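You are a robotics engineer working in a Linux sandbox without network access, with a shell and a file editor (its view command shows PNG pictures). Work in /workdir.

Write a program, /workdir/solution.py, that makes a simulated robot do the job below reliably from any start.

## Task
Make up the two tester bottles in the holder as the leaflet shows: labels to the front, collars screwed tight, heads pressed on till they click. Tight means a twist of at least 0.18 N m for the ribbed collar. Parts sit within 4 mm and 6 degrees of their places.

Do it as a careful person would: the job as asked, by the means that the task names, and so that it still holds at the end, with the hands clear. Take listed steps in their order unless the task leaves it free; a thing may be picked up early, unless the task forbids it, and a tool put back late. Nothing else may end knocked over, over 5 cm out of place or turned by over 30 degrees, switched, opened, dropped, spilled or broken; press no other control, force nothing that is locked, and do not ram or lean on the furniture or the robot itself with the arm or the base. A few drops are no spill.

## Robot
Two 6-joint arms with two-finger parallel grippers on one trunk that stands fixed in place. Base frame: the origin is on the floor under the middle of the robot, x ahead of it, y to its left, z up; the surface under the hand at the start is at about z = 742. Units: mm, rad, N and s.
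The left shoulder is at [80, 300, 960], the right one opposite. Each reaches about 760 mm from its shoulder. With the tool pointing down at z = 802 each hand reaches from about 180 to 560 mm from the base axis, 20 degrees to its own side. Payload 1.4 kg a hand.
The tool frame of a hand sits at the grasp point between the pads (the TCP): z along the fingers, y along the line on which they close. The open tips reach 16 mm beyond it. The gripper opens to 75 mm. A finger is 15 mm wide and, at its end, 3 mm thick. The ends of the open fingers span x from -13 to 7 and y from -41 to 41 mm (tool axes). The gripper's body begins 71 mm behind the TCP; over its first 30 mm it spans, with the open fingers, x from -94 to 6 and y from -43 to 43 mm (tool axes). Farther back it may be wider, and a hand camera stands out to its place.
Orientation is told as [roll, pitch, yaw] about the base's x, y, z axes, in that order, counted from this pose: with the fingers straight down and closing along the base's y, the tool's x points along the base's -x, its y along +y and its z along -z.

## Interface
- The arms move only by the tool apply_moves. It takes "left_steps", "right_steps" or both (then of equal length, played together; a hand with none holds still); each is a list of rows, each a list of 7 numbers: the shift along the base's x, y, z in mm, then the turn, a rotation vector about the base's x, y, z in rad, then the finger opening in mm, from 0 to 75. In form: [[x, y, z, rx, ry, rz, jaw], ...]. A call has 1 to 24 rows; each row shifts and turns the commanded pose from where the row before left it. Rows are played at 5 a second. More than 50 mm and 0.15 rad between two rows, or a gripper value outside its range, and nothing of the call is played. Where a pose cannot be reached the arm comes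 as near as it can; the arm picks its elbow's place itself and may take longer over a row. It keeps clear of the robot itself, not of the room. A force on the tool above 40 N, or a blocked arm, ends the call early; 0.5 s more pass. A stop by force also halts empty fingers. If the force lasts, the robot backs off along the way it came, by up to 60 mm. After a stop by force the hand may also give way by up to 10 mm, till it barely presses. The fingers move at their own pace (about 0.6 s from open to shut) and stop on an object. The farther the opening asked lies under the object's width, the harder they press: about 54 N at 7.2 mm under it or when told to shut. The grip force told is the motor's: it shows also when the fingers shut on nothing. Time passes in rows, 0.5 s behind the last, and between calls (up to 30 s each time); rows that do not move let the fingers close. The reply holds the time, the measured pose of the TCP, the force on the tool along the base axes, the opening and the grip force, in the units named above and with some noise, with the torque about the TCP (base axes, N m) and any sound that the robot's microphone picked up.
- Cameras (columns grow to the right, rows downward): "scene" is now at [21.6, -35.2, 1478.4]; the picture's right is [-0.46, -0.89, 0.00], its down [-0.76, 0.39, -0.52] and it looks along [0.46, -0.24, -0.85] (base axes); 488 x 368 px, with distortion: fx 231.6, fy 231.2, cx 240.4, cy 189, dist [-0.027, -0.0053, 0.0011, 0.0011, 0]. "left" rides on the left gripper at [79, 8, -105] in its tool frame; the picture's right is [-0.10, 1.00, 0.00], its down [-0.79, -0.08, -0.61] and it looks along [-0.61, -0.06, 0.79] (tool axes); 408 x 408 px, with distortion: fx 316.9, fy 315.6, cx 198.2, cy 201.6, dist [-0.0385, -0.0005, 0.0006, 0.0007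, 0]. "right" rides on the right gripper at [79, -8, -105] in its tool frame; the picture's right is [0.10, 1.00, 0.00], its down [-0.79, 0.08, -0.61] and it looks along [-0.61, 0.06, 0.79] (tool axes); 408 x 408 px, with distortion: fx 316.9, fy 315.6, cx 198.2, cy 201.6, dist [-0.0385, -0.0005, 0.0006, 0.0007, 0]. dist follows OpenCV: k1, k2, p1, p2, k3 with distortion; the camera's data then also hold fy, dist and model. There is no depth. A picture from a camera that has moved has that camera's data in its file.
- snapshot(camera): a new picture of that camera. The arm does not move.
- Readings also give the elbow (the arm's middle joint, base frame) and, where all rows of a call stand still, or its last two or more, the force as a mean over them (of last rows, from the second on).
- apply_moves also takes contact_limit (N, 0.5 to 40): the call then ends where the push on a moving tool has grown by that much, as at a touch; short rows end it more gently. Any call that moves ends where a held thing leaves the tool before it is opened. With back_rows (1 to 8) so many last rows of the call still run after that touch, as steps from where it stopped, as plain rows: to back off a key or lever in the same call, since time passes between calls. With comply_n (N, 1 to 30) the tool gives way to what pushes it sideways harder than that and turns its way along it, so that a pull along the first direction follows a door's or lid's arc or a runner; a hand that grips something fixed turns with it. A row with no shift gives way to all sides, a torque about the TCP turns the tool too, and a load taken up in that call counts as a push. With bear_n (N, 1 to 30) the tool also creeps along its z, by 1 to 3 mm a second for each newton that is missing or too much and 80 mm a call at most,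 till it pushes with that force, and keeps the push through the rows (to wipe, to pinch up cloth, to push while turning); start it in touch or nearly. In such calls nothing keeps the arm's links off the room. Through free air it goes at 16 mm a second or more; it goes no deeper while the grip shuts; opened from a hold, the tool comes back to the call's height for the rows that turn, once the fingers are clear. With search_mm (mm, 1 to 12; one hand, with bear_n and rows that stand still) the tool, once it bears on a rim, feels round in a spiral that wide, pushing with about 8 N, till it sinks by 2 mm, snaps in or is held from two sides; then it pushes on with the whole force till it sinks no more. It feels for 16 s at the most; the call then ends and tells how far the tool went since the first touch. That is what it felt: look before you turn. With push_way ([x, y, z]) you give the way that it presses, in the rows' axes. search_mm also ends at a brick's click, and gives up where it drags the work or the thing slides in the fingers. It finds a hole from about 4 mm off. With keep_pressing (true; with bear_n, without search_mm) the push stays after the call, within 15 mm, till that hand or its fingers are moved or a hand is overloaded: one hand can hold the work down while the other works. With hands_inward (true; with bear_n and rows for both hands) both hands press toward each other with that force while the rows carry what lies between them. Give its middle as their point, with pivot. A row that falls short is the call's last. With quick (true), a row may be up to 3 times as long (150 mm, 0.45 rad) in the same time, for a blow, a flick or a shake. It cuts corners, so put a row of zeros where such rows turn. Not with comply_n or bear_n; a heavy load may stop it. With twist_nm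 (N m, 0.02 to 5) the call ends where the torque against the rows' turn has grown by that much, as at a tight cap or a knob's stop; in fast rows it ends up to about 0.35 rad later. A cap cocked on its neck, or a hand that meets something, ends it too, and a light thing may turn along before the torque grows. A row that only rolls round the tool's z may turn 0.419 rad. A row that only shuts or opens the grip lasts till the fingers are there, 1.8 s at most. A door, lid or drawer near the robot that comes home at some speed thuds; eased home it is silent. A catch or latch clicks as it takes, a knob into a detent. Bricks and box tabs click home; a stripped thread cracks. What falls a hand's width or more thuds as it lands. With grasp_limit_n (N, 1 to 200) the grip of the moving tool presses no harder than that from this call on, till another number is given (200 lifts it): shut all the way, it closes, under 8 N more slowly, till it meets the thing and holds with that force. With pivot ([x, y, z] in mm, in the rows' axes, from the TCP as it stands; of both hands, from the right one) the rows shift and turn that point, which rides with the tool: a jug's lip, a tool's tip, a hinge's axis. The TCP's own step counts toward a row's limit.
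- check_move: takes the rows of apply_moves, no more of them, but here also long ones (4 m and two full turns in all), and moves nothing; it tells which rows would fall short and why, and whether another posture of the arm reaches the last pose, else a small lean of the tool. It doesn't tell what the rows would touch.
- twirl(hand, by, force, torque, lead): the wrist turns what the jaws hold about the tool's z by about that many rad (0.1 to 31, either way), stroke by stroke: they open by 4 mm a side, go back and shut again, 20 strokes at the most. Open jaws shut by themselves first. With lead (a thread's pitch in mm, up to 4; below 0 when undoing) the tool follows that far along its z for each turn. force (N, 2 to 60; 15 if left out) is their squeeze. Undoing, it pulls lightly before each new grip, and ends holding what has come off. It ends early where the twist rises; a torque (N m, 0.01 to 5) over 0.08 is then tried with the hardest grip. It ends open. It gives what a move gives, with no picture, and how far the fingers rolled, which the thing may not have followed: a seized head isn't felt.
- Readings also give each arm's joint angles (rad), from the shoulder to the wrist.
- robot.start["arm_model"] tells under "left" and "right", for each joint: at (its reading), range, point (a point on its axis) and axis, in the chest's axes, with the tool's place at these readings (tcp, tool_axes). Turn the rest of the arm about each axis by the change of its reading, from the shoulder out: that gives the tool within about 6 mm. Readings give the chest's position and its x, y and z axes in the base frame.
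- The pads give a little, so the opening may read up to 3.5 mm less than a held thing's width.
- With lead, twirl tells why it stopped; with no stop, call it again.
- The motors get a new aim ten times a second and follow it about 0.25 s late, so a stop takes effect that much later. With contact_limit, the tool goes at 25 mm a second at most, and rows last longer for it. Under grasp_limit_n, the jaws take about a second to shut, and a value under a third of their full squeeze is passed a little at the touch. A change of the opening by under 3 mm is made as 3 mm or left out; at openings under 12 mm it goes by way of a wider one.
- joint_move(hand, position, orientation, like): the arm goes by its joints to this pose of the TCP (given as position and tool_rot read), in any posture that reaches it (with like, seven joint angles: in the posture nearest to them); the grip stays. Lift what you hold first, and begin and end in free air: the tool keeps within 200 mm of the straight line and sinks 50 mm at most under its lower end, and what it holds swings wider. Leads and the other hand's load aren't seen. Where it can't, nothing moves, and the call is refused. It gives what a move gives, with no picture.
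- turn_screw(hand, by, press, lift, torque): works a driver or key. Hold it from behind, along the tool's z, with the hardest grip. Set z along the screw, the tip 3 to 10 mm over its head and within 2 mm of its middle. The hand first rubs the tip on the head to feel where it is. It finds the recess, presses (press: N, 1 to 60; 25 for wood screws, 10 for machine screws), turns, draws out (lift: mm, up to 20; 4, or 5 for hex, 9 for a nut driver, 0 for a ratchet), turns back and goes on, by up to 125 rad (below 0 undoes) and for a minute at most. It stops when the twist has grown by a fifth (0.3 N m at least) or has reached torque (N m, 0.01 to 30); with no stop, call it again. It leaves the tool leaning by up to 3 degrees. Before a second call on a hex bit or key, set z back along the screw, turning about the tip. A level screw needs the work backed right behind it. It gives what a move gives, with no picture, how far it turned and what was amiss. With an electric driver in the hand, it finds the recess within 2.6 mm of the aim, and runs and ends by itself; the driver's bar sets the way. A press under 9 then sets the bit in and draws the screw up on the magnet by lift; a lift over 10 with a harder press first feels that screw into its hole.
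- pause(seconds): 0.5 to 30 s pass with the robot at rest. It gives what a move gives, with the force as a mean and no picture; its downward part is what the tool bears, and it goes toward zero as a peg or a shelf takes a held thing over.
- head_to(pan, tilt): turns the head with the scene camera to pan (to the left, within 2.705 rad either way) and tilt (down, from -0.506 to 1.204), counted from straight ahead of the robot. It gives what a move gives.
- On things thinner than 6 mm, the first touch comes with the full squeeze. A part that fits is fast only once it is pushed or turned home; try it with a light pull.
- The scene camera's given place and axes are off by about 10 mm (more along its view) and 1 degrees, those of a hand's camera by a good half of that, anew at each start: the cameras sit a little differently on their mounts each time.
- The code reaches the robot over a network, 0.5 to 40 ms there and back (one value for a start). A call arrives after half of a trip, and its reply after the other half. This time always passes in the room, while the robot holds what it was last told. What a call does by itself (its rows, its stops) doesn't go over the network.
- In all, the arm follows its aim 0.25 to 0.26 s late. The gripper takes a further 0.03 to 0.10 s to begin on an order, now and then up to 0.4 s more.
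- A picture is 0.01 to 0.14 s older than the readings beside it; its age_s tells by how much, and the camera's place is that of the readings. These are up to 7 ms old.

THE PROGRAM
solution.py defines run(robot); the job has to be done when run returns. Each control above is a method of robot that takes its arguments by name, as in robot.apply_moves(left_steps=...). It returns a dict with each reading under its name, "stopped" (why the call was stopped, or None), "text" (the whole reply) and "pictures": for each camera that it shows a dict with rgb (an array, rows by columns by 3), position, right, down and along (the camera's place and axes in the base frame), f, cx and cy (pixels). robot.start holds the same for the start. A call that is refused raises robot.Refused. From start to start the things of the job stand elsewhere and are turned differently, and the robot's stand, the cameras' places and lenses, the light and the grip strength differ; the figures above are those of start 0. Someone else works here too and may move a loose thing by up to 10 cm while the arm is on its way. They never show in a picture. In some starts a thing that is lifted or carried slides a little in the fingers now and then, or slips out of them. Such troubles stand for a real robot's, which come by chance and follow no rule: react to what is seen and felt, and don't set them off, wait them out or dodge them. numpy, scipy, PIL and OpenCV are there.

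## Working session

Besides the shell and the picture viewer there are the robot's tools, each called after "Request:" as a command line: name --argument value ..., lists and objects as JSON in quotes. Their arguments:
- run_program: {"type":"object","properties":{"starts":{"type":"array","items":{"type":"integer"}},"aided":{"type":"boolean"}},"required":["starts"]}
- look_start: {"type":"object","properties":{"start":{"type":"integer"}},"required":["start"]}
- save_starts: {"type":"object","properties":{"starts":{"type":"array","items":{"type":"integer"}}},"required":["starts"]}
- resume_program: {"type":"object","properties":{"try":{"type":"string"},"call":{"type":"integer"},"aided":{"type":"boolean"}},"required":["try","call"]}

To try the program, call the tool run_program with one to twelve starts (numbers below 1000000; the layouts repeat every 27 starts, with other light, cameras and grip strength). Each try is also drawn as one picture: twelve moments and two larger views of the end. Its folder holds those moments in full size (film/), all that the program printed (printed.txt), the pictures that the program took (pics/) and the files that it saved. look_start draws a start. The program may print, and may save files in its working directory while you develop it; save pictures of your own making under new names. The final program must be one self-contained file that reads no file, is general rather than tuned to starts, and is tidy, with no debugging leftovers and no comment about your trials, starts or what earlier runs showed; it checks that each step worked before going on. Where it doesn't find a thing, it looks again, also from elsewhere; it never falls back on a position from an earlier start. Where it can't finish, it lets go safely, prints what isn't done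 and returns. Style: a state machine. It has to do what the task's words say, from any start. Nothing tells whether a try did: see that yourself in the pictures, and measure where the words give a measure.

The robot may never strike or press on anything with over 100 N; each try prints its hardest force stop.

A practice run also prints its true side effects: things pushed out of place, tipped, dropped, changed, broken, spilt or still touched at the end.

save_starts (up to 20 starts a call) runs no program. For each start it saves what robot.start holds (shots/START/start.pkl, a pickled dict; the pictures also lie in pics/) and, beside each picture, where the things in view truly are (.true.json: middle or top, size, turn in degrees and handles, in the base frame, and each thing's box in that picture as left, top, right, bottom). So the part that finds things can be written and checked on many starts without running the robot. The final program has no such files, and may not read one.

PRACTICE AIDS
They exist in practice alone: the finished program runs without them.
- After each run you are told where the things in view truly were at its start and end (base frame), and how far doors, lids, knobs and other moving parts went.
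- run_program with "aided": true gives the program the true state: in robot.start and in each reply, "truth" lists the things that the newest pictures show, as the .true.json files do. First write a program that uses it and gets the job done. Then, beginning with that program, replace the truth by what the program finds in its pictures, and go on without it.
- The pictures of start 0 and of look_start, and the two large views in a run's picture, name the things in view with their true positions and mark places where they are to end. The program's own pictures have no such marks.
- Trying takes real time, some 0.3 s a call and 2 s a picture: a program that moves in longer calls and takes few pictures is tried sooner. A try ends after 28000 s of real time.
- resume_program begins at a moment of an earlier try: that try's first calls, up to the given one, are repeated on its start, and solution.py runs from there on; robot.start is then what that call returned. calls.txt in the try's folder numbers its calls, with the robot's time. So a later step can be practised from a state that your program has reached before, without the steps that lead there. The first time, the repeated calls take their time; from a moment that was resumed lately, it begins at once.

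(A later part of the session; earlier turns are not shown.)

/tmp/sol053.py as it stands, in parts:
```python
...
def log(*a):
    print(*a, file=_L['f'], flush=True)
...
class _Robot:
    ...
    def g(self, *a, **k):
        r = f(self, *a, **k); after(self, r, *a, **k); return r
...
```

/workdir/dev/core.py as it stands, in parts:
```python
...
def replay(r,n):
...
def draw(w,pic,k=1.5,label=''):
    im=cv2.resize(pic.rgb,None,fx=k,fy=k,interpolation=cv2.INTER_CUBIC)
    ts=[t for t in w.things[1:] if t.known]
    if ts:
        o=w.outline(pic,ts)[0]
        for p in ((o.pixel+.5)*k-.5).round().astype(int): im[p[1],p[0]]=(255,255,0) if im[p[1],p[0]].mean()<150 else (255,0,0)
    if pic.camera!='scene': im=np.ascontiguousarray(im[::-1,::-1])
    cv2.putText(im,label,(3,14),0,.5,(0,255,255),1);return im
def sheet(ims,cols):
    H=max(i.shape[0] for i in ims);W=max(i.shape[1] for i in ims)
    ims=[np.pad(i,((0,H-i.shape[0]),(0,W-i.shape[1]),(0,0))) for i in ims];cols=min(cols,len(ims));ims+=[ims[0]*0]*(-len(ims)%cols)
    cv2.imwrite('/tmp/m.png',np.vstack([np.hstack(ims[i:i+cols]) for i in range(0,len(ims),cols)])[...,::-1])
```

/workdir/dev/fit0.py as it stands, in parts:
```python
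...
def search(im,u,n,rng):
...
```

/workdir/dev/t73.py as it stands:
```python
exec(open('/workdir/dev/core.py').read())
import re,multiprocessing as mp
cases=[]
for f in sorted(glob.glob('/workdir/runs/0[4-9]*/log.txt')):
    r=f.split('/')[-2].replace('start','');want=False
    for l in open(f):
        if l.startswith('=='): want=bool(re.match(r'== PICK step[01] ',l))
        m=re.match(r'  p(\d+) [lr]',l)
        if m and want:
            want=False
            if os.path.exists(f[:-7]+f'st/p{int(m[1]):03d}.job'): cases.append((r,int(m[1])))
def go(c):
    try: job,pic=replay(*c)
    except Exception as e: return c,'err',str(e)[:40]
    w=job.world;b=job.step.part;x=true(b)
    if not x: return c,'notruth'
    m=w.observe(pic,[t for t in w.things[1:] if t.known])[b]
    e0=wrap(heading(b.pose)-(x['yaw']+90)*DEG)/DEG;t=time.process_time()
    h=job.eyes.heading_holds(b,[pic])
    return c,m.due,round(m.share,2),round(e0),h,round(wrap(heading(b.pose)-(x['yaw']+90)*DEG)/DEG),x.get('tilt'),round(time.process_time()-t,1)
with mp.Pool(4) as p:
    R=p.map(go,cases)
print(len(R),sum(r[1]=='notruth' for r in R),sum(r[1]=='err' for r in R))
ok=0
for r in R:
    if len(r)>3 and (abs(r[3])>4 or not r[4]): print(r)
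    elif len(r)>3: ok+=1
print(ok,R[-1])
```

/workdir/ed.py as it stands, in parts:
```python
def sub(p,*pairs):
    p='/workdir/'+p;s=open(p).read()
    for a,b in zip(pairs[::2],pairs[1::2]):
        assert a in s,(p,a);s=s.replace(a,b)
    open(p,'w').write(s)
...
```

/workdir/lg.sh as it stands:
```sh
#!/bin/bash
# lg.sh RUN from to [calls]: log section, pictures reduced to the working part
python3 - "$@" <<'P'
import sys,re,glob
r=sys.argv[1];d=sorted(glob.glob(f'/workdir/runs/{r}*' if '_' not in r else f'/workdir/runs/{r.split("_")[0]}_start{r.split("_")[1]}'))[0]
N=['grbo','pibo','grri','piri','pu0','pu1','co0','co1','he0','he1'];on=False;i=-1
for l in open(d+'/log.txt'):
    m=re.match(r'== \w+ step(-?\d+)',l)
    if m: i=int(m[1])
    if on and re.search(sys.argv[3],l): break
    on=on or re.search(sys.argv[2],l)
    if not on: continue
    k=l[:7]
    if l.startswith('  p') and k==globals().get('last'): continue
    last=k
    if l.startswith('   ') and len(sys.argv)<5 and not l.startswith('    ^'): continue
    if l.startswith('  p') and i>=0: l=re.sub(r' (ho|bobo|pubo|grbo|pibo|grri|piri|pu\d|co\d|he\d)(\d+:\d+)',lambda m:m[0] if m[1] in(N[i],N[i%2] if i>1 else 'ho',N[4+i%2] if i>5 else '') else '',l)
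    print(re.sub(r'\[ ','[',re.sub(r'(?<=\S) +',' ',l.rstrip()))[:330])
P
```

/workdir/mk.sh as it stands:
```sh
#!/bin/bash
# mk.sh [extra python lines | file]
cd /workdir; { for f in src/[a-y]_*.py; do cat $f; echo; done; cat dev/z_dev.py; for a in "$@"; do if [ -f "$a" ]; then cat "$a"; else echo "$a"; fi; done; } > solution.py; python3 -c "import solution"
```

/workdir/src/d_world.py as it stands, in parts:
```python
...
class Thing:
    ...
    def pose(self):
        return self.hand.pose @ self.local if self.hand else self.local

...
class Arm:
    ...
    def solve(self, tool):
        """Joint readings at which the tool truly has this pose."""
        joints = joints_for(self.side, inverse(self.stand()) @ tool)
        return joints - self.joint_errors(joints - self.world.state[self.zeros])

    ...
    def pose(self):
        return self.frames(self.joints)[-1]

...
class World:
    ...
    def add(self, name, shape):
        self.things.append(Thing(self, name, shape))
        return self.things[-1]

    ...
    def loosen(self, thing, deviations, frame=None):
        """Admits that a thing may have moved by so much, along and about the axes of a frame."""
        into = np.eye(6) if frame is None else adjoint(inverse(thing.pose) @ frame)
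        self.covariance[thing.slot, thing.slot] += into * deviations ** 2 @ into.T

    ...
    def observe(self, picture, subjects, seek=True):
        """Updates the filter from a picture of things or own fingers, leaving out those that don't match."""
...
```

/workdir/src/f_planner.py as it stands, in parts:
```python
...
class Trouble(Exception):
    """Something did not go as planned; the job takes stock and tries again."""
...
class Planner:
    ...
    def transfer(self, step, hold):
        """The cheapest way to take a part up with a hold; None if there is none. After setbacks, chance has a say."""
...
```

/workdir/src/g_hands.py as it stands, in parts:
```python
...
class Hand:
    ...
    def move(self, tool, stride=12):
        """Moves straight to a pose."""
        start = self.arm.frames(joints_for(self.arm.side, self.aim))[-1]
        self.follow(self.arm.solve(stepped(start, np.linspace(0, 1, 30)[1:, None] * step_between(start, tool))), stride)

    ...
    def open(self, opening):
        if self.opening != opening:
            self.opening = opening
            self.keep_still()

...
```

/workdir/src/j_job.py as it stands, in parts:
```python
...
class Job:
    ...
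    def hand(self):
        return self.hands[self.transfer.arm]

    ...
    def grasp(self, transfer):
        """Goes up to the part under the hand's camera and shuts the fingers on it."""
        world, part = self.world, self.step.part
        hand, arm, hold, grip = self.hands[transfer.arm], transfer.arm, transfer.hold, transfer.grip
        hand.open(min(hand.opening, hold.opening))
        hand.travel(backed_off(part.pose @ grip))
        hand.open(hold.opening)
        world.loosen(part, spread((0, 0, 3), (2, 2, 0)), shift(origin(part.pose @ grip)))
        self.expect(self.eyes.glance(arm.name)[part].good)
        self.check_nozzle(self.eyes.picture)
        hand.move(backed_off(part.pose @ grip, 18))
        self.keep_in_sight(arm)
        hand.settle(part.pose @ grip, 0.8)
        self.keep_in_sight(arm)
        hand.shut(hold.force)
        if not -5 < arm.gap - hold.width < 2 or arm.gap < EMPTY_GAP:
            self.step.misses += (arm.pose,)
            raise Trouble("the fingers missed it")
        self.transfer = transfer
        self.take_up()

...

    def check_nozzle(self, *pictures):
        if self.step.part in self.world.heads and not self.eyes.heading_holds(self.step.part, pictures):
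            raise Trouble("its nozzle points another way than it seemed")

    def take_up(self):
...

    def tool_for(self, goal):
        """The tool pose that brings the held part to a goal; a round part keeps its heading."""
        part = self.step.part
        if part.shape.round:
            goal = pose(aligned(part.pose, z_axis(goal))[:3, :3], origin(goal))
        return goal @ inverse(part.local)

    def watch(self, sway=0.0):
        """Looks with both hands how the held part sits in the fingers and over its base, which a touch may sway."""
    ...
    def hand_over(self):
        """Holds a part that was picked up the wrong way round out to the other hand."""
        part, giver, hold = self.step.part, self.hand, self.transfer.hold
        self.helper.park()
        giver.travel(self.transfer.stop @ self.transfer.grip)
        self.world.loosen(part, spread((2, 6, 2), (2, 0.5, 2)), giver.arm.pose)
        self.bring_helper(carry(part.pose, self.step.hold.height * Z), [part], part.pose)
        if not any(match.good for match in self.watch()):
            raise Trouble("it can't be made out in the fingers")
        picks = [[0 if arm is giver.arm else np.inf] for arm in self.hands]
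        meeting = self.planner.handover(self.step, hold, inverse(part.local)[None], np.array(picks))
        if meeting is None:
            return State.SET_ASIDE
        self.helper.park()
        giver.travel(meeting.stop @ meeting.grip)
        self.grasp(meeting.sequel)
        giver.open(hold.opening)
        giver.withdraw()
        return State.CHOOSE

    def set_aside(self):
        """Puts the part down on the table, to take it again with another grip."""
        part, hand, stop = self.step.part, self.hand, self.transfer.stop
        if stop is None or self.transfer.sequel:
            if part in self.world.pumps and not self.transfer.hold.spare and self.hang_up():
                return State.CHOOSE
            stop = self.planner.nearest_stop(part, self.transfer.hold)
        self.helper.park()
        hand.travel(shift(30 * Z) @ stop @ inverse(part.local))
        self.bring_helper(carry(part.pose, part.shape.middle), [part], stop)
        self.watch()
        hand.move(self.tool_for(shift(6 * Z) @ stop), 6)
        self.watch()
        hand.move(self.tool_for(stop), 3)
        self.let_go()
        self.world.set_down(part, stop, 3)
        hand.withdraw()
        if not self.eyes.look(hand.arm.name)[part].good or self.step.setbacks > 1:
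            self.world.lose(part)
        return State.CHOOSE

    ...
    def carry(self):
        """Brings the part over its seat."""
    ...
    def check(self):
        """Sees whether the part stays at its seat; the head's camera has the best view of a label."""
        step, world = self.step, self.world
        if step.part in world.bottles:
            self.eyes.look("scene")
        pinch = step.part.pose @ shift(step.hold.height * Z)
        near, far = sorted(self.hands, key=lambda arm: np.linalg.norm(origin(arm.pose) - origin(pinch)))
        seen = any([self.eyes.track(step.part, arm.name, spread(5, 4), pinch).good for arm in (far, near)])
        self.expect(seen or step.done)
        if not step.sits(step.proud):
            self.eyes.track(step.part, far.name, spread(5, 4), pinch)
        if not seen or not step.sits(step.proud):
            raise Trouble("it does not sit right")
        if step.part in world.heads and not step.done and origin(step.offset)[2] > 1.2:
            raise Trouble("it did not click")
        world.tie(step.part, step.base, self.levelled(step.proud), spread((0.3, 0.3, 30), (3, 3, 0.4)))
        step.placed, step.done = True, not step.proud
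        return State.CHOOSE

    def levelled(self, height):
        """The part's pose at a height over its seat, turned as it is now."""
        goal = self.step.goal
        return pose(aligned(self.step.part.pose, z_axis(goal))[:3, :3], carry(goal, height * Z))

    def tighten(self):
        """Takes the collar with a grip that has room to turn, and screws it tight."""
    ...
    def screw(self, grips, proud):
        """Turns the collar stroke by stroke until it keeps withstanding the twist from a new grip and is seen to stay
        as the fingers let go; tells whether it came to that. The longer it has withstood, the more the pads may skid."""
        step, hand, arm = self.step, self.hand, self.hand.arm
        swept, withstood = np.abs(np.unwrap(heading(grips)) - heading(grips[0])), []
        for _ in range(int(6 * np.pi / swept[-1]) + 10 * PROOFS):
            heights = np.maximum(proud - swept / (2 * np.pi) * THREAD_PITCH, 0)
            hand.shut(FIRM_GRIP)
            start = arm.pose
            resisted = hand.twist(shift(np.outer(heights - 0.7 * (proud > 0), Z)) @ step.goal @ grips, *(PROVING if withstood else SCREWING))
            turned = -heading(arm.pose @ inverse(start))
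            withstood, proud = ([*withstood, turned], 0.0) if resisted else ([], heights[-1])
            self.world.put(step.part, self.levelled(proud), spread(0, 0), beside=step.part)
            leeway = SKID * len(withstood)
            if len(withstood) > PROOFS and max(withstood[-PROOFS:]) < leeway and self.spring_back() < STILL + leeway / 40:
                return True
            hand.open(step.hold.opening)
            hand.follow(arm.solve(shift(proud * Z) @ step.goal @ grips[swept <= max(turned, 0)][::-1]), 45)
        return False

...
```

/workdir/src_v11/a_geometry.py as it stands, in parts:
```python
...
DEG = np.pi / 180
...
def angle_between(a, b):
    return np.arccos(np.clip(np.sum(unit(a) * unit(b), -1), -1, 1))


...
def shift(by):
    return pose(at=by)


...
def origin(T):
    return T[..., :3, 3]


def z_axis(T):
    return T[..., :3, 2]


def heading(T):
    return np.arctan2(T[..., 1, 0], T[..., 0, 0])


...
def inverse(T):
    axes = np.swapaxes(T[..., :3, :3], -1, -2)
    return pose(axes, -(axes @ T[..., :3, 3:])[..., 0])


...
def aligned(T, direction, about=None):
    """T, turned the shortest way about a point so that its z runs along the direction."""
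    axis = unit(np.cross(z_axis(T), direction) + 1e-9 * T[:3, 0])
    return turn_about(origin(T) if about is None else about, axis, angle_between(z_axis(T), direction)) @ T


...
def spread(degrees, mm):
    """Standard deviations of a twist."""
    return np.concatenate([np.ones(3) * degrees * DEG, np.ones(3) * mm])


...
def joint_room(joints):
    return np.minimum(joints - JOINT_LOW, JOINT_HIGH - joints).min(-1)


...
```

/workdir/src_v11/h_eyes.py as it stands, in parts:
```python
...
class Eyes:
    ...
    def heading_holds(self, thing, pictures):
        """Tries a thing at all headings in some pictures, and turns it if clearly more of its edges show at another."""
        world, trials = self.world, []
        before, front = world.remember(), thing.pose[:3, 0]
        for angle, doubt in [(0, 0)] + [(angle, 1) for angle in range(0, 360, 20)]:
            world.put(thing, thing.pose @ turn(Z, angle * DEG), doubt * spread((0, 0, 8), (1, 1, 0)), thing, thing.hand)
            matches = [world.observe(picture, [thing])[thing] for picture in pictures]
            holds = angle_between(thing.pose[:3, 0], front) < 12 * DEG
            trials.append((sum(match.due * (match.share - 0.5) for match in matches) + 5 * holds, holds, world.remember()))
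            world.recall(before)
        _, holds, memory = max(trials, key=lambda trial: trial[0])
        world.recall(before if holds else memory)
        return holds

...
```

```bash
cd /workdir && PYTHONPATH=. python3 - <<'E'
from ed import *
sub('src/h_eyes.py',
'''        """Tries a thing at all headings in some pictures, and turns it if clearly more of its edges show at another."""
''','''        """Tries a thing at all headings in some pictures, and turns it if clearly more of its edges show at another.
        A bottle's front and back count as one here."""
''',
'''            holds = angle_between(thing.pose[:3, 0], front) < 12 * DEG
''','''            turned = angle_between(thing.pose[:3, 0], front)
            holds = turned < 12 * DEG or thing in world.bottles and turned > 168 * DEG
''')
sub('src/j_job.py',
'''    def check_nozzle(self, *pictures):
        if self.step.part in self.world.heads and not self.eyes.heading_holds(self.step.part, pictures):
            raise Trouble("its nozzle points another way than it seemed")
''','''    def check_heading(self, *pictures):
        if not self.step.part.shape.round and not self.eyes.heading_holds(self.step.part, pictures):
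            raise Trouble("it faces another way than it seemed")
''','self.check_nozzle(','self.check_heading(',
'''    def tool_for(self, goal):
        """The tool pose that brings the held part to a goal; a round part keeps its heading."""
        part = self.step.part
        if part.shape.round:
            goal = pose(aligned(part.pose, z_axis(goal))[:3, :3], origin(goal))
        return goal @ inverse(part.local)
''','''    def as_turned(self, goal, height=0.0):
        """The part's pose at a goal or a height over it, but turned about its own axis as it is now."""
        return pose(aligned(self.step.part.pose, z_axis(goal))[:3, :3], carry(goal, height * Z))

    def tool_for(self, goal):
        """The tool pose that brings the held part to a goal; a round part keeps its heading."""
        part = self.step.part
        return (self.as_turned(goal) if part.shape.round else goal) @ inverse(part.local)
''',
'''        if stop is None or self.transfer.sequel:
''','''        if stop is None or self.transfer.sequel or joint_room(hand.arm.solve(stop @ inverse(part.local))) < 0.03:
''',
'''        self.watch()
        hand.move(self.tool_for(shift(6 * Z) @ stop), 6)
        self.watch()
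        hand.move(self.tool_for(stop), 3)
''','''        for height, stride in ((6, 6), (0, 3)):
            self.watch()
            stop = self.as_turned(stop)
            hand.move(self.tool_for(shift(height * Z) @ stop), stride)
''',
'''    def levelled(self, height):
        """The part's pose at a height over its seat, turned as it is now."""
        goal = self.step.goal
        return pose(aligned(self.step.part.pose, z_axis(goal))[:3, :3], carry(goal, height * Z))

''','',
'self.levelled(step.proud)','self.as_turned(step.goal, step.proud)',
'self.levelled(proud)','self.as_turned(step.goal, proud)')
E
sed -i 's/^    e0=wrap/    job.eyes.label_is_behind(b) and w.put(b,b.pose@turn(Z,np.pi),spread(0,0),beside=b)\n    e0=wrap/; s/Pool(4)/Pool(2)/' dev/t73.py; python3 dev/t73.py; grep -n "self.round" src/*; ./mk.sh "RESUME='/workdir/runs/061_start309/st/c85_SET_ASIDE.job'" "STOP=lambda job,i: i>1"
```

```text
58 0 0
(('054_231', 33), 236, 0.77, 180, np.True_, 180, 0, 1.6)
(('054_9118', 33), 282, 0.57, -178, np.True_, -178, 0, 1.6)
(('061_308', 40), 139, 0.91, -137, np.True_, -137, 94, 1.5)
(('061_309', 37), 206, 0.7, -125, np.False_, 1, 0, 1.6)
(('061_312', 33), 229, 0.71, 180, np.True_, 180, 0, 1.5)
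(('061_320', 35), 245, 0.32, 8, np.True_, 8, 0, 1.8)
52 (('061_321', 35), 282, 0.87, 0, np.True_, 0, 0, 1.6)
src/b_shapes.py:157:        self.round = np.isclose(*np.ptp(self.corners, axis=0)[:2])
```

Request:
resume_program --try "061_start309" --call 85 --aided true

```text
start 309: the program ran to its end; ended at 225 s after 66 calls; force stops 0; side effects: none; picture: runs/062_start309/film.png
truly, at the start (base frame, mm): green bottle middle [489.0, 329.0, 832.0], turned -88.0 degrees; green neck ring middle [357.0, 357.0, 755.0], turned 15.0 degrees; pump middle [559.0, -69.0, 857.0], turned -73.0 degrees; pink bottle middle [499.0, 462.0, 832.0], turned -95.0 degrees; pink neck ring middle [434.0, 357.0, 758.0], turned -95.0 degrees; pump middle [579.0, -136.0, 857.0], turned -73.0 degrees; ribbed collar middle [478.0, -40.0, 762.0], turned 88.0 degrees; pump head middle [479.0, -155.0, 763.0], turned -73.0 degrees; ribbed collar middle [477.0, -103.0, 762.0], turned -73.0 degrees; pump head middle [494.0, -203.0, 763.0], turned -73.0 degrees; pump board middle [523.0, -117.0, 828.0], turned -73.0 degrees; bottle board middle [448.0, 378.0, 748.0], turned -88.0 degrees; teal t-shirt middle [782.0, -280.0, 772.0], its own corners (two of the hem, then the upper outer ends) [[848.0, -286.0, 745.0], [803.0, -205.0, 745.0], [769.0, -184.0, 745.0], [841.0, -352.0, 745.0]], the middle of its top edge [681.0, -277.0, 746.0], 20% lying open
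truly, at the end (base frame, mm): green bottle middle [447.0, 180.0, 836.0], turned -80.0 degrees; green neck ring middle [357.0, 357.0, 755.0], turned 15.0 degrees; pump middle [559.0, -69.0, 857.0], turned -73.0 degrees; pink bottle middle [465.0, 83.0, 836.0], turned -78.0 degrees; pink neck ring middle [434.0, 357.0, 758.0], turned -95.0 degrees; pump middle [579.0, -136.0, 857.0], turned -73.0 degrees; ribbed collar middle [478.0, -40.0, 762.0], turned 88.0 degrees; pump head middle [479.0, -155.0, 763.0], turned -73.0 degrees; ribbed collar middle [477.0, -103.0, 762.0], turned -73.0 degrees; pump head middle [494.0, -203.0, 763.0], turned -73.0 degrees; pump board middle [523.0, -117.0, 828.0], turned -73.0 degrees; bottle holder middle [451.0, 130.0, 770.0], turned -79.0 degrees; tester leaflet middle [789.0, 68.0, 876.0], turned -77.0 degrees; teal t-shirt middle [782.0, -280.0, 772.0], its own corners (two of the hem, then the upper outer ends) [[848.0, -286.0, 745.0], [803.0, -205.0, 745.0], [769.0, -184.0, 745.0], [841.0, -352.0, 745.0]], the middle of its top edge [681.0, -277.0, 746.0], 20% lying open; bottle board middle [448.0, 378.0, 748.0], turned -88.0 degrees
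pink bottle for the holder: it faces another way than it seemed
```

```bash
cd /workdir && grep -n "^==\|^!!" runs/061_start308/log.txt | sed -n 8,40p; ./mk.sh "RESUME='/workdir/runs/061_start308/st/c170_PICK.job'" "STOP=lambda job,i: i>2"
```

```text
95:== RELEASE step0 green bottle call61 cpu27
99:== CHECK step0 green bottle call63 cpu27
104:== CHOOSE step0 green bottle call66 cpu28
106:== PICK step1 pink bottle call67 cpu28
114:!! Trouble it is not where it was
115:== RECOVER step1 pink bottle call73 cpu29
119:== CHOOSE step1 pink bottle call76 cpu29
121:== LOCATE step1 pink bottle call77 cpu29
137:== PICK step1 pink bottle call86 cpu45
148:== CHOOSE step1 pink bottle call96 cpu60
150:== SET_ASIDE step1 pink bottle call97 cpu61
171:== CHOOSE step1 pink bottle call110 cpu66
173:== PICK step1 pink bottle call111 cpu67
193:== CHOOSE step1 pink bottle call124 cpu68
195:== CARRY step1 pink bottle call125 cpu68
204:== INSERT step1 pink bottle call132 cpu71
224:== RELEASE step1 pink bottle call147 cpu74
227:== CHECK step1 pink bottle call149 cpu74
232:== CHOOSE step1 pink bottle call152 cpu75
234:== PICK step2 green ring call153 cpu75
241:!! Trouble it is not where it was
242:== RECOVER step2 green ring call157 cpu77
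247:== CHOOSE step2 green ring call160 cpu77
249:== LOCATE step2 green ring call161 cpu77
265:== PICK step2 green ring call170 cpu85
266:== RAKE step2 green ring call170 cpu85
267:!! Trouble it can't be got at
268:== RECOVER step2 green ring call170 cpu99
274:== CHOOSE step2 green ring call174 cpu99
276:== LOCATE step2 green ring call175 cpu99
290:== PICK step2 green ring call183 cpu106
291:== RAKE step2 green ring call183 cpu106
292:!! Trouble it can't be got at
```

Request:
resume_program --try "061_start308" --call 170 --aided true

```text
start 308: the program ran to its end; ended at 319 s after 39 calls; force stops 0; side effects: none; picture: runs/063_start308/film.png
truly, at the start (base frame, mm): green bottle middle [486.0, 157.0, 835.0], turned 48.0 degrees; pump middle [555.0, -241.0, 860.0], turned -84.0 degrees; pink bottle middle [473.0, 233.0, 835.0], turned -21.0 degrees; pink neck ring middle [392.0, 145.0, 761.0], turned -30.0 degrees; pump middle [562.0, -310.0, 860.0], turned -84.0 degrees; ribbed collar middle [463.0, -207.0, 765.0], turned -84.0 degrees; pump head middle [461.0, -310.0, 766.0], turned -84.0 degrees; ribbed collar middle [469.0, -259.0, 765.0], turned -84.0 degrees; pump head middle [505.0, -354.0, 766.0], turned 61.0 degrees; bottle board middle [450.0, 231.0, 751.0], turned -84.0 degrees; pump board middle [511.0, -280.0, 831.0], turned -84.0 degrees; orange towel middle [644.0, 447.0, 774.0], its own corners [[703.0, 333.0, 749.0], [599.0, 451.0, 751.0], [681.0, 491.0, 785.0], [687.0, 373.0, 790.0]], 17% lying open
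truly, at the end (base frame, mm): green bottle middle [456.0, 21.0, 839.0], turned -85.0 degrees; green neck ring middle [456.0, 21.0, 893.0], turned -70.0 degrees; pump middle [555.0, -241.0, 860.0], turned -84.0 degrees; pink bottle middle [465.0, -79.0, 839.0], turned -86.0 degrees; pink neck ring middle [392.0, 145.0, 761.0], turned -30.0 degrees; pump middle [562.0, -310.0, 860.0], turned -84.0 degrees; ribbed collar middle [463.0, -207.0, 765.0], turned -84.0 degrees; pump head middle [461.0, -310.0, 766.0], turned -84.0 degrees; ribbed collar middle [469.0, -259.0, 765.0], turned -84.0 degrees; pump head middle [505.0, -354.0, 766.0], turned 61.0 degrees; bottle holder middle [456.0, -30.0, 773.0], turned -84.0 degrees; bottle board middle [450.0, 231.0, 751.0], turned -84.0 degrees; pump board middle [511.0, -280.0, 831.0], turned -84.0 degrees; tester leaflet middle [772.0, -37.0, 880.0], turned -81.0 degrees
```

```bash
cd /workdir && ./mk.sh "RESUME='/workdir/runs/061_start308/st/c67_PICK.job'" "STOP=lambda job,i: i>1"
```

```text
(no output)
```

Request:
resume_program --try "061_start308" --call 67 --aided true

```text
start 308: the program ran to its end; ended at 150 s after 37 calls; force stops 0; side effects: none; picture: runs/064_start308/film.png
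truly, at the start (base frame, mm): green bottle middle [486.0, 157.0, 835.0], turned 48.0 degrees; pump middle [555.0, -241.0, 860.0], turned -84.0 degrees; pink bottle middle [473.0, 233.0, 835.0], turned -21.0 degrees; pink neck ring middle [392.0, 145.0, 761.0], turned -30.0 degrees; pump middle [562.0, -310.0, 860.0], turned -84.0 degrees; ribbed collar middle [463.0, -207.0, 765.0], turned -84.0 degrees; pump head middle [461.0, -310.0, 766.0], turned -84.0 degrees; ribbed collar middle [469.0, -259.0, 765.0], turned -84.0 degrees; pump head middle [505.0, -354.0, 766.0], turned 61.0 degrees; bottle board middle [450.0, 231.0, 751.0], turned -84.0 degrees; pump board middle [511.0, -280.0, 831.0], turned -84.0 degrees; orange towel middle [644.0, 447.0, 774.0], its own corners [[703.0, 333.0, 749.0], [599.0, 451.0, 751.0], [681.0, 491.0, 785.0], [687.0, 373.0, 790.0]], 17% lying open
truly, at the end (base frame, mm): green bottle middle [456.0, 21.0, 839.0], turned -85.0 degrees; green neck ring middle [577.0, 207.0, 753.0], turned -24.0 degrees; pump middle [555.0, -241.0, 860.0], turned -84.0 degrees; pink bottle middle [465.0, -78.0, 839.0], turned -85.0 degrees; pink neck ring middle [392.0, 145.0, 761.0], turned -30.0 degrees; pump middle [562.0, -310.0, 860.0], turned -84.0 degrees; ribbed collar middle [463.0, -207.0, 765.0], turned -84.0 degrees; pump head middle [461.0, -310.0, 766.0], turned -84.0 degrees; ribbed collar middle [469.0, -259.0, 765.0], turned -84.0 degrees; pump head middle [505.0, -354.0, 766.0], turned 61.0 degrees; bottle holder middle [456.0, -30.0, 773.0], turned -84.0 degrees; pump board middle [511.0, -280.0, 831.0], turned -84.0 degrees; tester leaflet middle [772.0, -37.0, 880.0], turned -81.0 degrees; bottle board middle [450.0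, 231.0, 751.0], turned -84.0 degrees
```

```bash
cd /workdir && ./lg.sh 064 '== PICK' '== CARRY' | cut -c1-200; ./mk.sh "RESUME='/workdir/runs/061_start312/st/c161_CARRY.job'" "STOP=lambda job,i: i>1"
```

```text
== PICK step1 pink bottle call67 cpu0
  p1 l pibo288:86 T[-0.3 -8.5 -0.8] T[2.3 -10. -1.5]
  p2 l pibo340:34 T[-0.2 -8.2 -0.7] T[2.5 -9.9 -1.5]
  p3 l pibo339:36 T[-0.1 -8.1 -0.7] T[2.6 -9.9 -1.5]
  p4 l pibo370:91 T[0.9 -10.1 -0.6] T[2.7 -9.8 -1.5]
== CHOOSE step1 pink bottle call78 cpu3
  p5 s ho221:71 pibo44:83 inhand[-2.1 0.4 3.6] a[-36.2 -0.7] T[1.3 -9.8 -0.7] T[2.6 -9.8 -1.6]
```

Request:
resume_program --try "061_start312" --call 161 --aided true

```text
start 312: the program ran to its end; ended at 247 s after 25 calls; force stops 0; side effects: none; picture: runs/065_start312/film.png
truly, at the start (base frame, mm): green bottle middle [589.0, 53.0, 836.0], turned -103.0 degrees; green neck ring middle [466.0, 172.0, 754.0], turned 56.0 degrees; pump middle [555.0, -351.0, 861.0], turned -96.0 degrees; pink bottle middle [598.0, 170.0, 836.0], turned -151.0 degrees; pink neck ring middle [504.0, 112.0, 762.0], turned -24.0 degrees; pump middle [548.0, -421.0, 861.0], turned -96.0 degrees; ribbed collar middle [461.0, -274.0, 766.0], turned -168.0 degrees; pump head middle [449.0, -400.0, 767.0], turned -96.0 degrees; ribbed collar middle [467.0, -351.0, 766.0], turned -96.0 degrees; pump head middle [444.0, -449.0, 767.0], turned -96.0 degrees; bottle board middle [561.0, 110.0, 752.0], turned -103.0 degrees; pump board middle [504.0, -381.0, 832.0], turned -96.0 degrees; orange towel middle [779.0, 305.0, 775.0], its own corners [[815.0, 182.0, 750.0], [736.0, 318.0, 752.0], [825.0, 341.0, 786.0], [807.0, 224.0, 791.0]], 17% lying open
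truly, at the end (base frame, mm): green bottle middle [509.0, -76.0, 840.0], turned -96.0 degrees; green neck ring middle [466.0, 172.0, 754.0], turned 56.0 degrees; pump middle [555.0, -351.0, 861.0], turned -96.0 degrees; pink bottle middle [499.0, -174.0, 840.0], turned -96.0 degrees; pink neck ring middle [504.0, 112.0, 762.0], turned -24.0 degrees; pump middle [548.0, -421.0, 861.0], turned -96.0 degrees; ribbed collar middle [461.0, -274.0, 766.0], turned -168.0 degrees; pump head middle [449.0, -400.0, 767.0], turned -96.0 degrees; ribbed collar middle [467.0, -351.0, 766.0], turned -96.0 degrees; pump head middle [444.0, -449.0, 767.0], turned -96.0 degrees; bottle holder middle [499.0, -124.0, 774.0], turned -96.0 degrees; bottle board middle [561.0, 110.0, 752.0], turned -103.0 degrees; pump board middle [504.0, -381.0, 832.0], turned -96.0 degrees; tester leaflet middle [800.0, -255.0, 881.0], turned -87.0 degrees
```

```bash
cd /workdir && ./lg.sh 065 '== CARRY' '^end' | cut -c1-200
```

```text
== CARRY step1 pink bottle call161 cpu0
  p1 l ho635:80 pibo139:98 seat[0.3 -3.3 51.3] ax[0.2 0.9] yaw-1.2 btilt0.1 inhand[-2.5 0. 5.4] a[-29.4 0.4] T[-1.8 -4.2 3.4]/1 T[-1. -5. 4.]
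  p2 r ho44:83 pibo430:61 seat[0.4 -5.7 51. ] ax[0.2 1.4] yaw-2.1 btilt0.1 inhand[-2.1 -0.2 4.9] a[-29.5 0.8] T[-1.7 -6. 3.3]/1 T[-1. -5.1 4.2]
  p3 l ho637:80 pibo138:99 seat[1. -5.3 51.1] ax[0. 1.2] yaw-1.5 btilt0.1 inhand[-2.1 -0.2 4.9] a[-29.3 0.7] T[-1.4 -5.8 3.3]/1 T[-1. -5.1 4.1]
== INSERT step1 pink bottle call166 cpu2
  p4 r ho56:85 pibo417:61 seat[-0.3 0. 44.5] ax[0.1 0.3] yaw-0.5 btilt0.1 inhand[-2. -0.5 4.8] a[-29.5 0.6] T[-1.2 -5.6 3.6] T[-0.9 -5. 4. ]
  p5 l ho627:79 pibo154:21 seat[5.9 3.8 39.9] ax[-0.4 -0.4] yaw0.7 btilt0.1 inhand[-4. 0.4 11.4] a[-28.9 -0. ] T[4.5 -3.5 -1. ] T[-0.9 -5. 4. ]
  p6 r ho57:87 pibo408:65 seat[0.5 -2.2 43. ] ax[-0.1 0.5] yaw-0.5 btilt0.1 inhand[-2. -1. 4.9] a[-29.5 0.3] T[-1.8 -5.7 4.2] T[-0.9 -5. 4.1]
  p7 l ho626:78 pibo154:23 seat[6.6 1.1 38.4] ax[-0.6 0.1] yaw0.5 btilt0.1 inhand[-4.1 0.3 11.5] a[-29. -0.] T[3.8 -3.5 -0.4] T[-1. -5. 4.1]
  p8 r ho62:86 pibo402:63 seat[-0.1 -1.4 43.1] ax[-0.1 0.9] yaw-1.3 btilt0.1 inhand[-2.1 0.5 4.9] a[-29.5 1.1] T[-2.3 -6.1 3.3] T[-0.9 -5. 4.1]
  p9 l ho622:79 pibo150:25 seat[1.8 1. 37.8] ax[1.6 0.5] yaw-0.1 btilt0.1 inhand[-4.9 0.5 12.7] a[-30.8 0.3] T[2.1 -4.8 -2. ] T[-1. -5. 4.1]
  p10 r ho82:89 pibo403:63 seat[-0.8 -2.6 34.7] ax[0. 0.9] yaw-1.1 btilt0.1 inhand[-2.1 0.3 4.9] a[-29.5 1.1] T[-1.9 -6.3 3.8] T[-0.9 -5. 4. ]
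  p11 l ho624:78 pibo137:24 seat[5. 1.3 30. ] ax[-0.3 -0.2] yaw0.4 btilt0.1 inhand[-4.1 0.4 11.5] a[-29.1 0. ] T[3.6 -4.5 -0.8] T[-0.9 -5. 4.1]
== RELEASE step1 pink bottle call180 cpu7
== CHECK step1 pink bottle call182 cpu7
  p12 s ho148:61 pibo62:85 seat[-3.5 2.3 1.8] ax[1.2 -0.5] yaw-0.3 btilt0.1 T[-2.4 -3.3 5.8] T[-0.8 -5. 4. ]
  p13 l ho620:79 pibo176:92 seat[-1.1 0.7 -0.5] ax[0.1 -0. ] yaw-1.0 btilt0.1 T[-1.9 -4.4 4.8] T[-1. -5. 5.2]
  p14 r ho140:94 pibo324:83 seat[-1. 0.8 -0.4] ax[0.2 -0.1] yaw-0.6 btilt0.1 T[-1.8 -4.6 4.9] T[-1. -5.2 5.3]
== CHOOSE step1 pink bottle call185 cpu8
  p15 s ho149:61 pibo64:80 T[-1. -3.4 5.4] T[-1.5 -4.3 5. ]
== PICK step2 green ring call186 cpu8
```

```bash
cd /workdir && cat > dev/t74.py <<'E'
exec(open('/workdir/dev/core.py').read())
ims=[]
def crop(i): return i[450:1224,350:950]
job,pic=replay('061_312',71);w=job.world;b=job.step.part
print(w.observe(pic,[t for t in w.things[1:] if t.known])[b]);ims.append(crop(draw(w,pic,3)))
print((inverse(job.hand.arm.pose)@b.pose@shift(147*Z))[:3,3])
job,pic=replay('065_312',2);w=job.world;b=job.step.part
print(w.observe(pic,[t for t in w.things[1:] if t.known])[b]);ims.append(crop(draw(w,pic,3)))
w.loosen(b,spread((2, 6, 2), (3, 1, 3)),job.hand.arm.pose)
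print(w.observe(pic,[b])[b]);ims.append(crop(draw(w,pic,3)))
sheet(ims,3)
E
python3 dev/t74.py
```

```text
Match(due=431, share=0.8753833286725142)
[-1.05  0.37  4.75]
Match(due=430, share=0.6140826999832248)
Match(due=413, share=0.6577712937518038)
```

View /tmp/m.png

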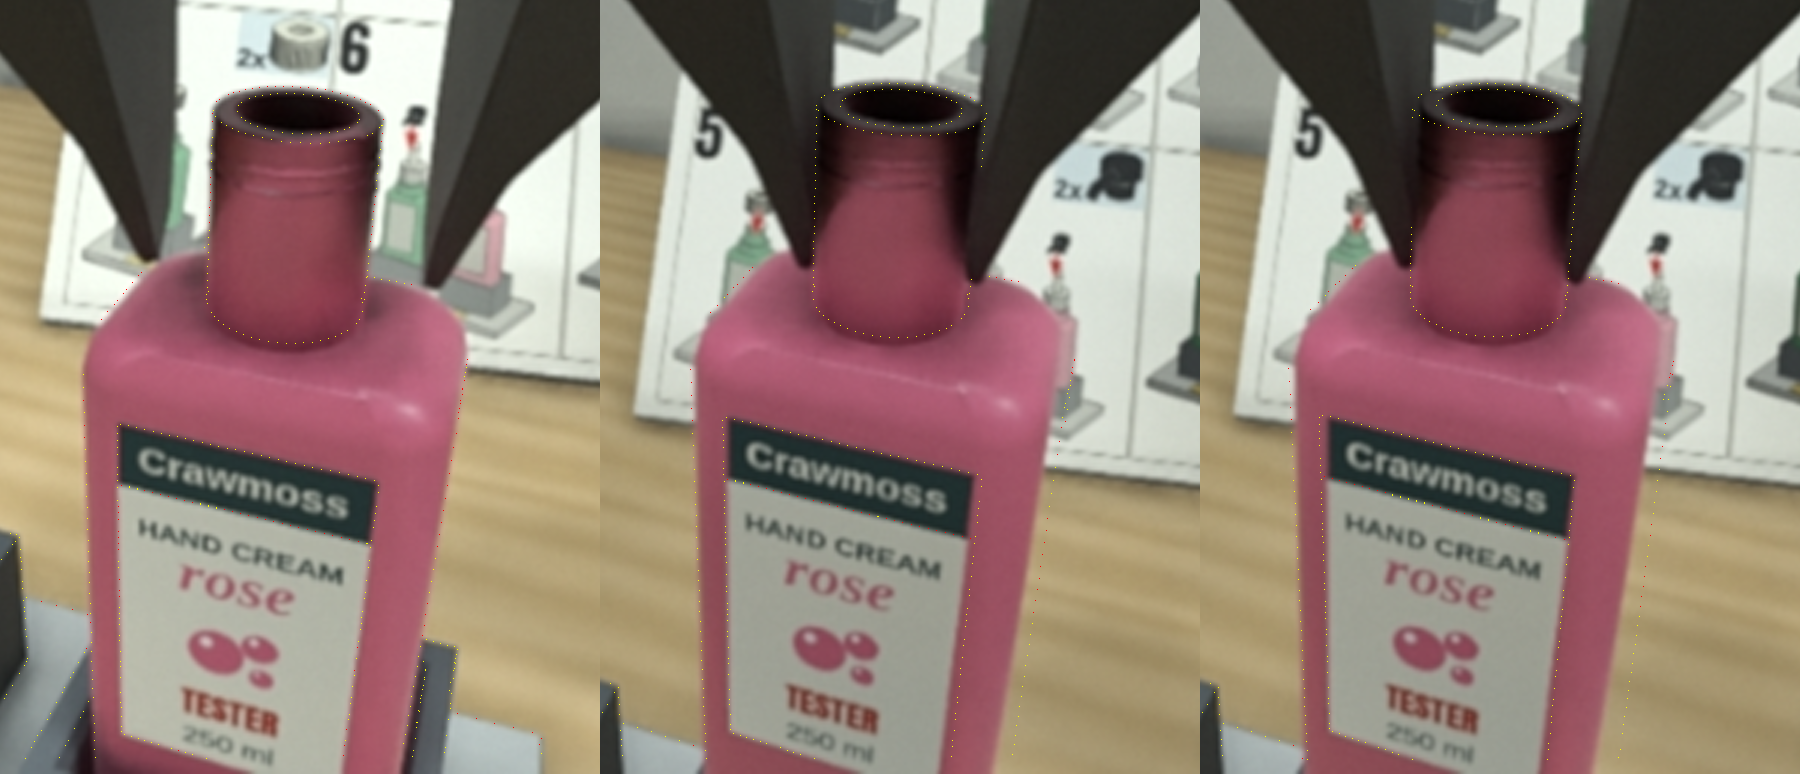

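```bash
cd /workdir && cat > dev/t75.py <<'E'
import glob,re,numpy as np,collections
N=['grbo','pibo','grri','piri','pu0','pu1','co0','co1','he0','he1']
D=collections.defaultdict(list)
for f in sorted(glob.glob('/workdir/runs/0[5-6]*/log.txt')):
    cur=None;arm=None;seen=set()
    for l in open(f):
        m=re.match(r'== (\w+) step(\d+)',l)
        if m:
            st,i=m[1],int(m[2])
            if st=='CARRY': cur=dict(r=f.split('/')[-2],i=i,own=[],hel=[],g=None,n=0);D[i//2].append(cur)
            elif st not in('INSERT','PRESS'): cur=None
        m=re.match(r'   c\d+ t\d+ ([lr]) .* j0 .* g([\d.]+)/([\d.]+)',l)
        if m: arm=m[1];g=(m[2],m[3])
        m=re.match(r'  p(\d+) ([lr])',l)
        if m and cur and m[1] not in seen:
            seen.add(m[1]);k=re.search(N[i]+r'(\d+):(\d+)',l);cur['g']=g
            if k: cur['own' if m[2]==arm else 'hel'].append(int(k[2]))
for k in D:
    c=[x for x in D[k] if x['own'] and x['hel']]
    print(k,len(c),np.percentile([np.median(x['own']) for x in c],[0,10,50,90]),np.percentile([min(x['hel']) for x in c],[0,10,50,90]),np.percentile([len(x['own']) for x in c],[50,90,100]))
for x in D[0]:
    if x['own'] and x['hel'] and (min(x['hel'])<70 or np.median(x['own'])<65): print(x)
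E
python3 dev/t75.py; sed -n 1,175p src/b_shapes.py | grep -v "^$" | sed -n 20,175p
```

```text
0 54 [63. 71. 77. 83.] [21.  60.9 88.5 95. ] [4. 6. 6.]
1 45 [76.  77.4 87.  92. ] [40.  68.4 77.  81.6] [3. 4. 6.]
2 44 [73.  81.3 87.  91. ] [23.  53.3 77.5 89.7] [ 7.  9. 11.]
3 42 [82.   85.   88.25 91.9 ] [54.  57.3 74.  86. ] [ 8. 10. 14.]
4 44 [76.   78.15 84.   88.7 ] [68. 74. 80. 86.] [4.  4.7 6. ]
{'r': '054_start231', 'i': 1, 'own': [82], 'hel': [54, 89], 'g': ('22.1', '20.9'), 'n': 0}
{'r': '054_start237', 'i': 1, 'own': [68, 66, 62, 67, 66, 64], 'hel': [97, 34, 33, 27, 32, 30, 29], 'g': ('21.6', '23.1'), 'n': 0}
{'r': '061_start308', 'i': 0, 'own': [76, 75, 73], 'hel': [95, 95, 97, 33], 'g': ('21.3', '21.4'), 'n': 0}
{'r': '061_start312', 'i': 1, 'own': [84], 'hel': [53, 87], 'g': ('22.1', '21.7'), 'n': 0}
{'r': '061_start315', 'i': 1, 'own': [71, 74, 84, 85], 'hel': [97, 35, 90, 92, 92], 'g': ('21.3', '21.8'), 'n': 0}
{'r': '065_start312', 'i': 1, 'own': [61, 61, 65, 63, 63], 'hel': [98, 99, 21, 23, 25, 24], 'g': ('21.8', '20.8'), 'n': 0}
CORNERS = np.array(list(itertools.product((-1, 1), repeat=3)), float)
def ray_span(planes, eye, rays):
    """Where rays enter and leave a convex body, and through which planes."""
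    rate = rays @ planes[:, :3].T + 1e-12
    reach = -(planes[:, :3] @ eye + planes[:, 3]) / rate
    enter, leave = np.where(rate < 0, reach, -np.inf), np.where(rate > 0, reach, np.inf)
    return enter.max(1), leave.min(1), enter.argmax(1), leave.argmin(1)
@dataclass
class Solid:
    """A convex body, perhaps with a convex bore. An edge row is point, tangent, rounding, length."""
    paint: str
    corners: np.ndarray
    planes: np.ndarray
    edges: np.ndarray
    bore: np.ndarray = None
    def placed(self, T):
        def moved(planes):
            return None if planes is None else planes @ inverse(T)
        edges = np.hstack([carry(T, self.edges[:, :3]), self.edges[:, 3:6] @ T[:3, :3].T, self.edges[:, 6:]])
        return Solid(self.paint, carry(T, self.corners), moved(self.planes), edges, moved(self.bore))
    def distance(self, points):
        outside = (points @ self.planes[:, :3].T + self.planes[:, 3]).max(-1)
        if self.bore is None:
            return outside
        return np.maximum(outside, -(points @ self.bore[:, :3].T + self.bore[:, 3]).max(-1))
    def hit(self, eye, rays, shrink):
        """Distance along each ray to the body, made thinner by shrink, and the normal there."""
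        thinner = np.array([0, 0, 0, shrink])
        enter, leave, face, _ = ray_span(self.planes + thinner, eye, rays)
        normal = self.planes[face, :3]
        if self.bore is not None:
            bore_enter, bore_leave, _, wall = ray_span(self.bore - thinner, eye, rays)
            inside = (bore_enter <= enter) & (enter < bore_leave)
            enter = np.where(inside, bore_leave, enter)
            normal = np.where(inside[:, None], -self.bore[wall, :3], normal)
        return np.where((0 < enter) & (enter < leave), enter, np.inf), normal
def bounding_planes(corners, normals, rounding=0.0):
    return np.column_stack([normals, -(corners @ normals.T).max(0) - rounding])
def compass(count):
    angles = np.arange(count) * 2 * np.pi / count
    return np.column_stack([np.cos(angles), np.sin(angles), np.zeros(count)])
def straight_edge(start, end, radii=(0.0, 0.0)):
    """Edge rows along a sharp edge, or along both outlines of a rod."""
    start, end = np.asarray(start, float), np.asarray(end, float)
    length = np.linalg.norm(end - start)
    count = int(np.clip(length / 1.2, 1, 50))
    part = (np.arange(count) + 0.5) / count
    rows = np.column_stack([start + np.outer(part, end - start), np.tile(unit(end - start), (count, 1)),
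                            np.interp(part, (0, 1), radii), np.full(count, length / count)])
    return np.vstack([rows, rows * [1, 1, 1, 1, 1, 1, -1, 1]]) if any(radii) else rows
def round_edge(radius, height):
    count = int(5 * radius)
    out = compass(count)
    return np.column_stack([radius * out + height * Z, np.cross(Z, out), np.zeros(count),
                            np.full(count, 2 * np.pi * radius / count)])
def box_edges(corners):
    return [straight_edge(a, b) for a, b in itertools.combinations(corners, 2)
            if np.count_nonzero(a - b) == 1 and np.linalg.norm(a - b) > 1]
def block(paint, centre, size, wall=None):
    """A box; with a wall, it is open at top and bottom."""
    corners = centre + CORNERS * np.array(size) / 2
    edges, bore = box_edges(corners), None
    if wall:
        inner = corners - CORNERS * [wall, wall, 0]
        edges, bore = edges + box_edges(inner), bounding_planes(inner, compass(4))
    return Solid(paint, corners, bounding_planes(corners, np.vstack([np.eye(3), -np.eye(3)])), np.vstack(edges), bore)
def sticker(paint, centre, size):
    """A flat patch; one of its sizes is zero."""
    solid = block(paint, centre, np.maximum(size, 0.3))
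    solid.edges = np.vstack(box_edges(np.unique(centre + CORNERS * size / 2, axis=0)))
    return solid
def barrel(paint, bottom, top, radius, top_radius=None, bore=None, rims=(True, True)):
    """A cylinder, cone or tube about the z axis."""
    top_radius = top_radius or radius
    out = compass(24)
    corners = np.vstack([radius * out + bottom * Z, top_radius * out + top * Z])
    normals = np.vstack([unit(out + Z * (radius - top_radius) / (top - bottom)), Z, -Z])
    edges = [straight_edge(bottom * Z, top * Z, (radius, top_radius))]
    edges += itertools.compress([round_edge(radius, bottom), round_edge(top_radius, top)], rims)
    if bore:
        edges += [round_edge(bore, bottom), round_edge(bore, top)]
    return Solid(paint, corners, bounding_planes(corners, normals), np.vstack(edges),
                 bounding_planes(bore * out, out) if bore else None)
def pipe(paint, start, end, radius, rims):
    start, end = np.array(start, float), np.array(end, float)
    return barrel(paint, 0, np.linalg.norm(end - start), radius, rims=rims).placed(aligned(shift(start), end - start))
def hull(paint, corners, outline=()):
    edges = [straight_edge(a, b) for a, b in zip(outline, outline[1:])]
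    planes = np.unique(ConvexHull(corners).equations.round(5), axis=0)
    return Solid(paint, np.array(corners, float), planes, np.vstack(edges + [np.zeros((0, 8))]))
def beads(start, end, radius, end_radius=None):
    """A row of balls (centre, radius), which stand in for a moving body when room is checked."""
    ends = np.array([[*start, radius], [*end, end_radius or radius]], float)
    return np.linspace(*ends, int(np.linalg.norm(ends[1, :3] - ends[0, :3]) / max(ends[:, 3].mean(), 5)) + 2)
class Shape:
    """Some solids, the first of which has the paint that the thing is best told by. It can rest with any
    of the directions in ups pointing up, most likely with the first."""
    def __init__(self, solids, balls=(), ups=(Z,)):
        self.solids, self.paint = solids, PAINT[solids[0].paint]
        self.balls = np.vstack([np.zeros((0, 4)), *balls])
        self.edges = np.vstack([solid.edges for solid in solids])
        self.corners = np.vstack([solid.corners for solid in solids])
        self.box = bounding_planes(self.corners, np.vstack([np.eye(3), -np.eye(3)]))
        self.middle, self.core = (self.corners.min(0) + self.corners.max(0)) / 2, solids[0].corners.mean(0)
        self.round = np.isclose(*np.ptp(self.corners, axis=0)[:2])
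        self.attitudes = self.grounded(np.array([inverse(aligned(np.eye(4), np.array(up))) for up in ups]))
    def grounded(self, poses):
        """Poses shifted so that the shape touches the plane z = 0 with its middle over the origin."""
        return shift(-carry(poses, self.corners).min(1) * Z - carry(poses, self.middle) * (X + Y)) @ poses
    def distance(self, points, matters=np.inf):
        """Lower bound of the points' distances, worked out in detail where it is under matters."""
        result = (np.abs(points - self.middle) + self.box[:3, 3] + self.middle).max(-1)
        near = result < matters
        if near.any():
            result[near] = np.min([solid.distance(points[near]) for solid in self.solids], 0)
        return result
# Every thing has its origin in the middle of its foot; its front faces along -x.
PLATE_TOP, POCKET_TOP, POCKET_X, POCKET_Y = 12.0, 52.0, 5.0, 50.0
BOARD_TOP, RACK_TOP, RACK_X, RACK_HOLE_Y = 8.0, 168.0, 48.3, 35.0
```

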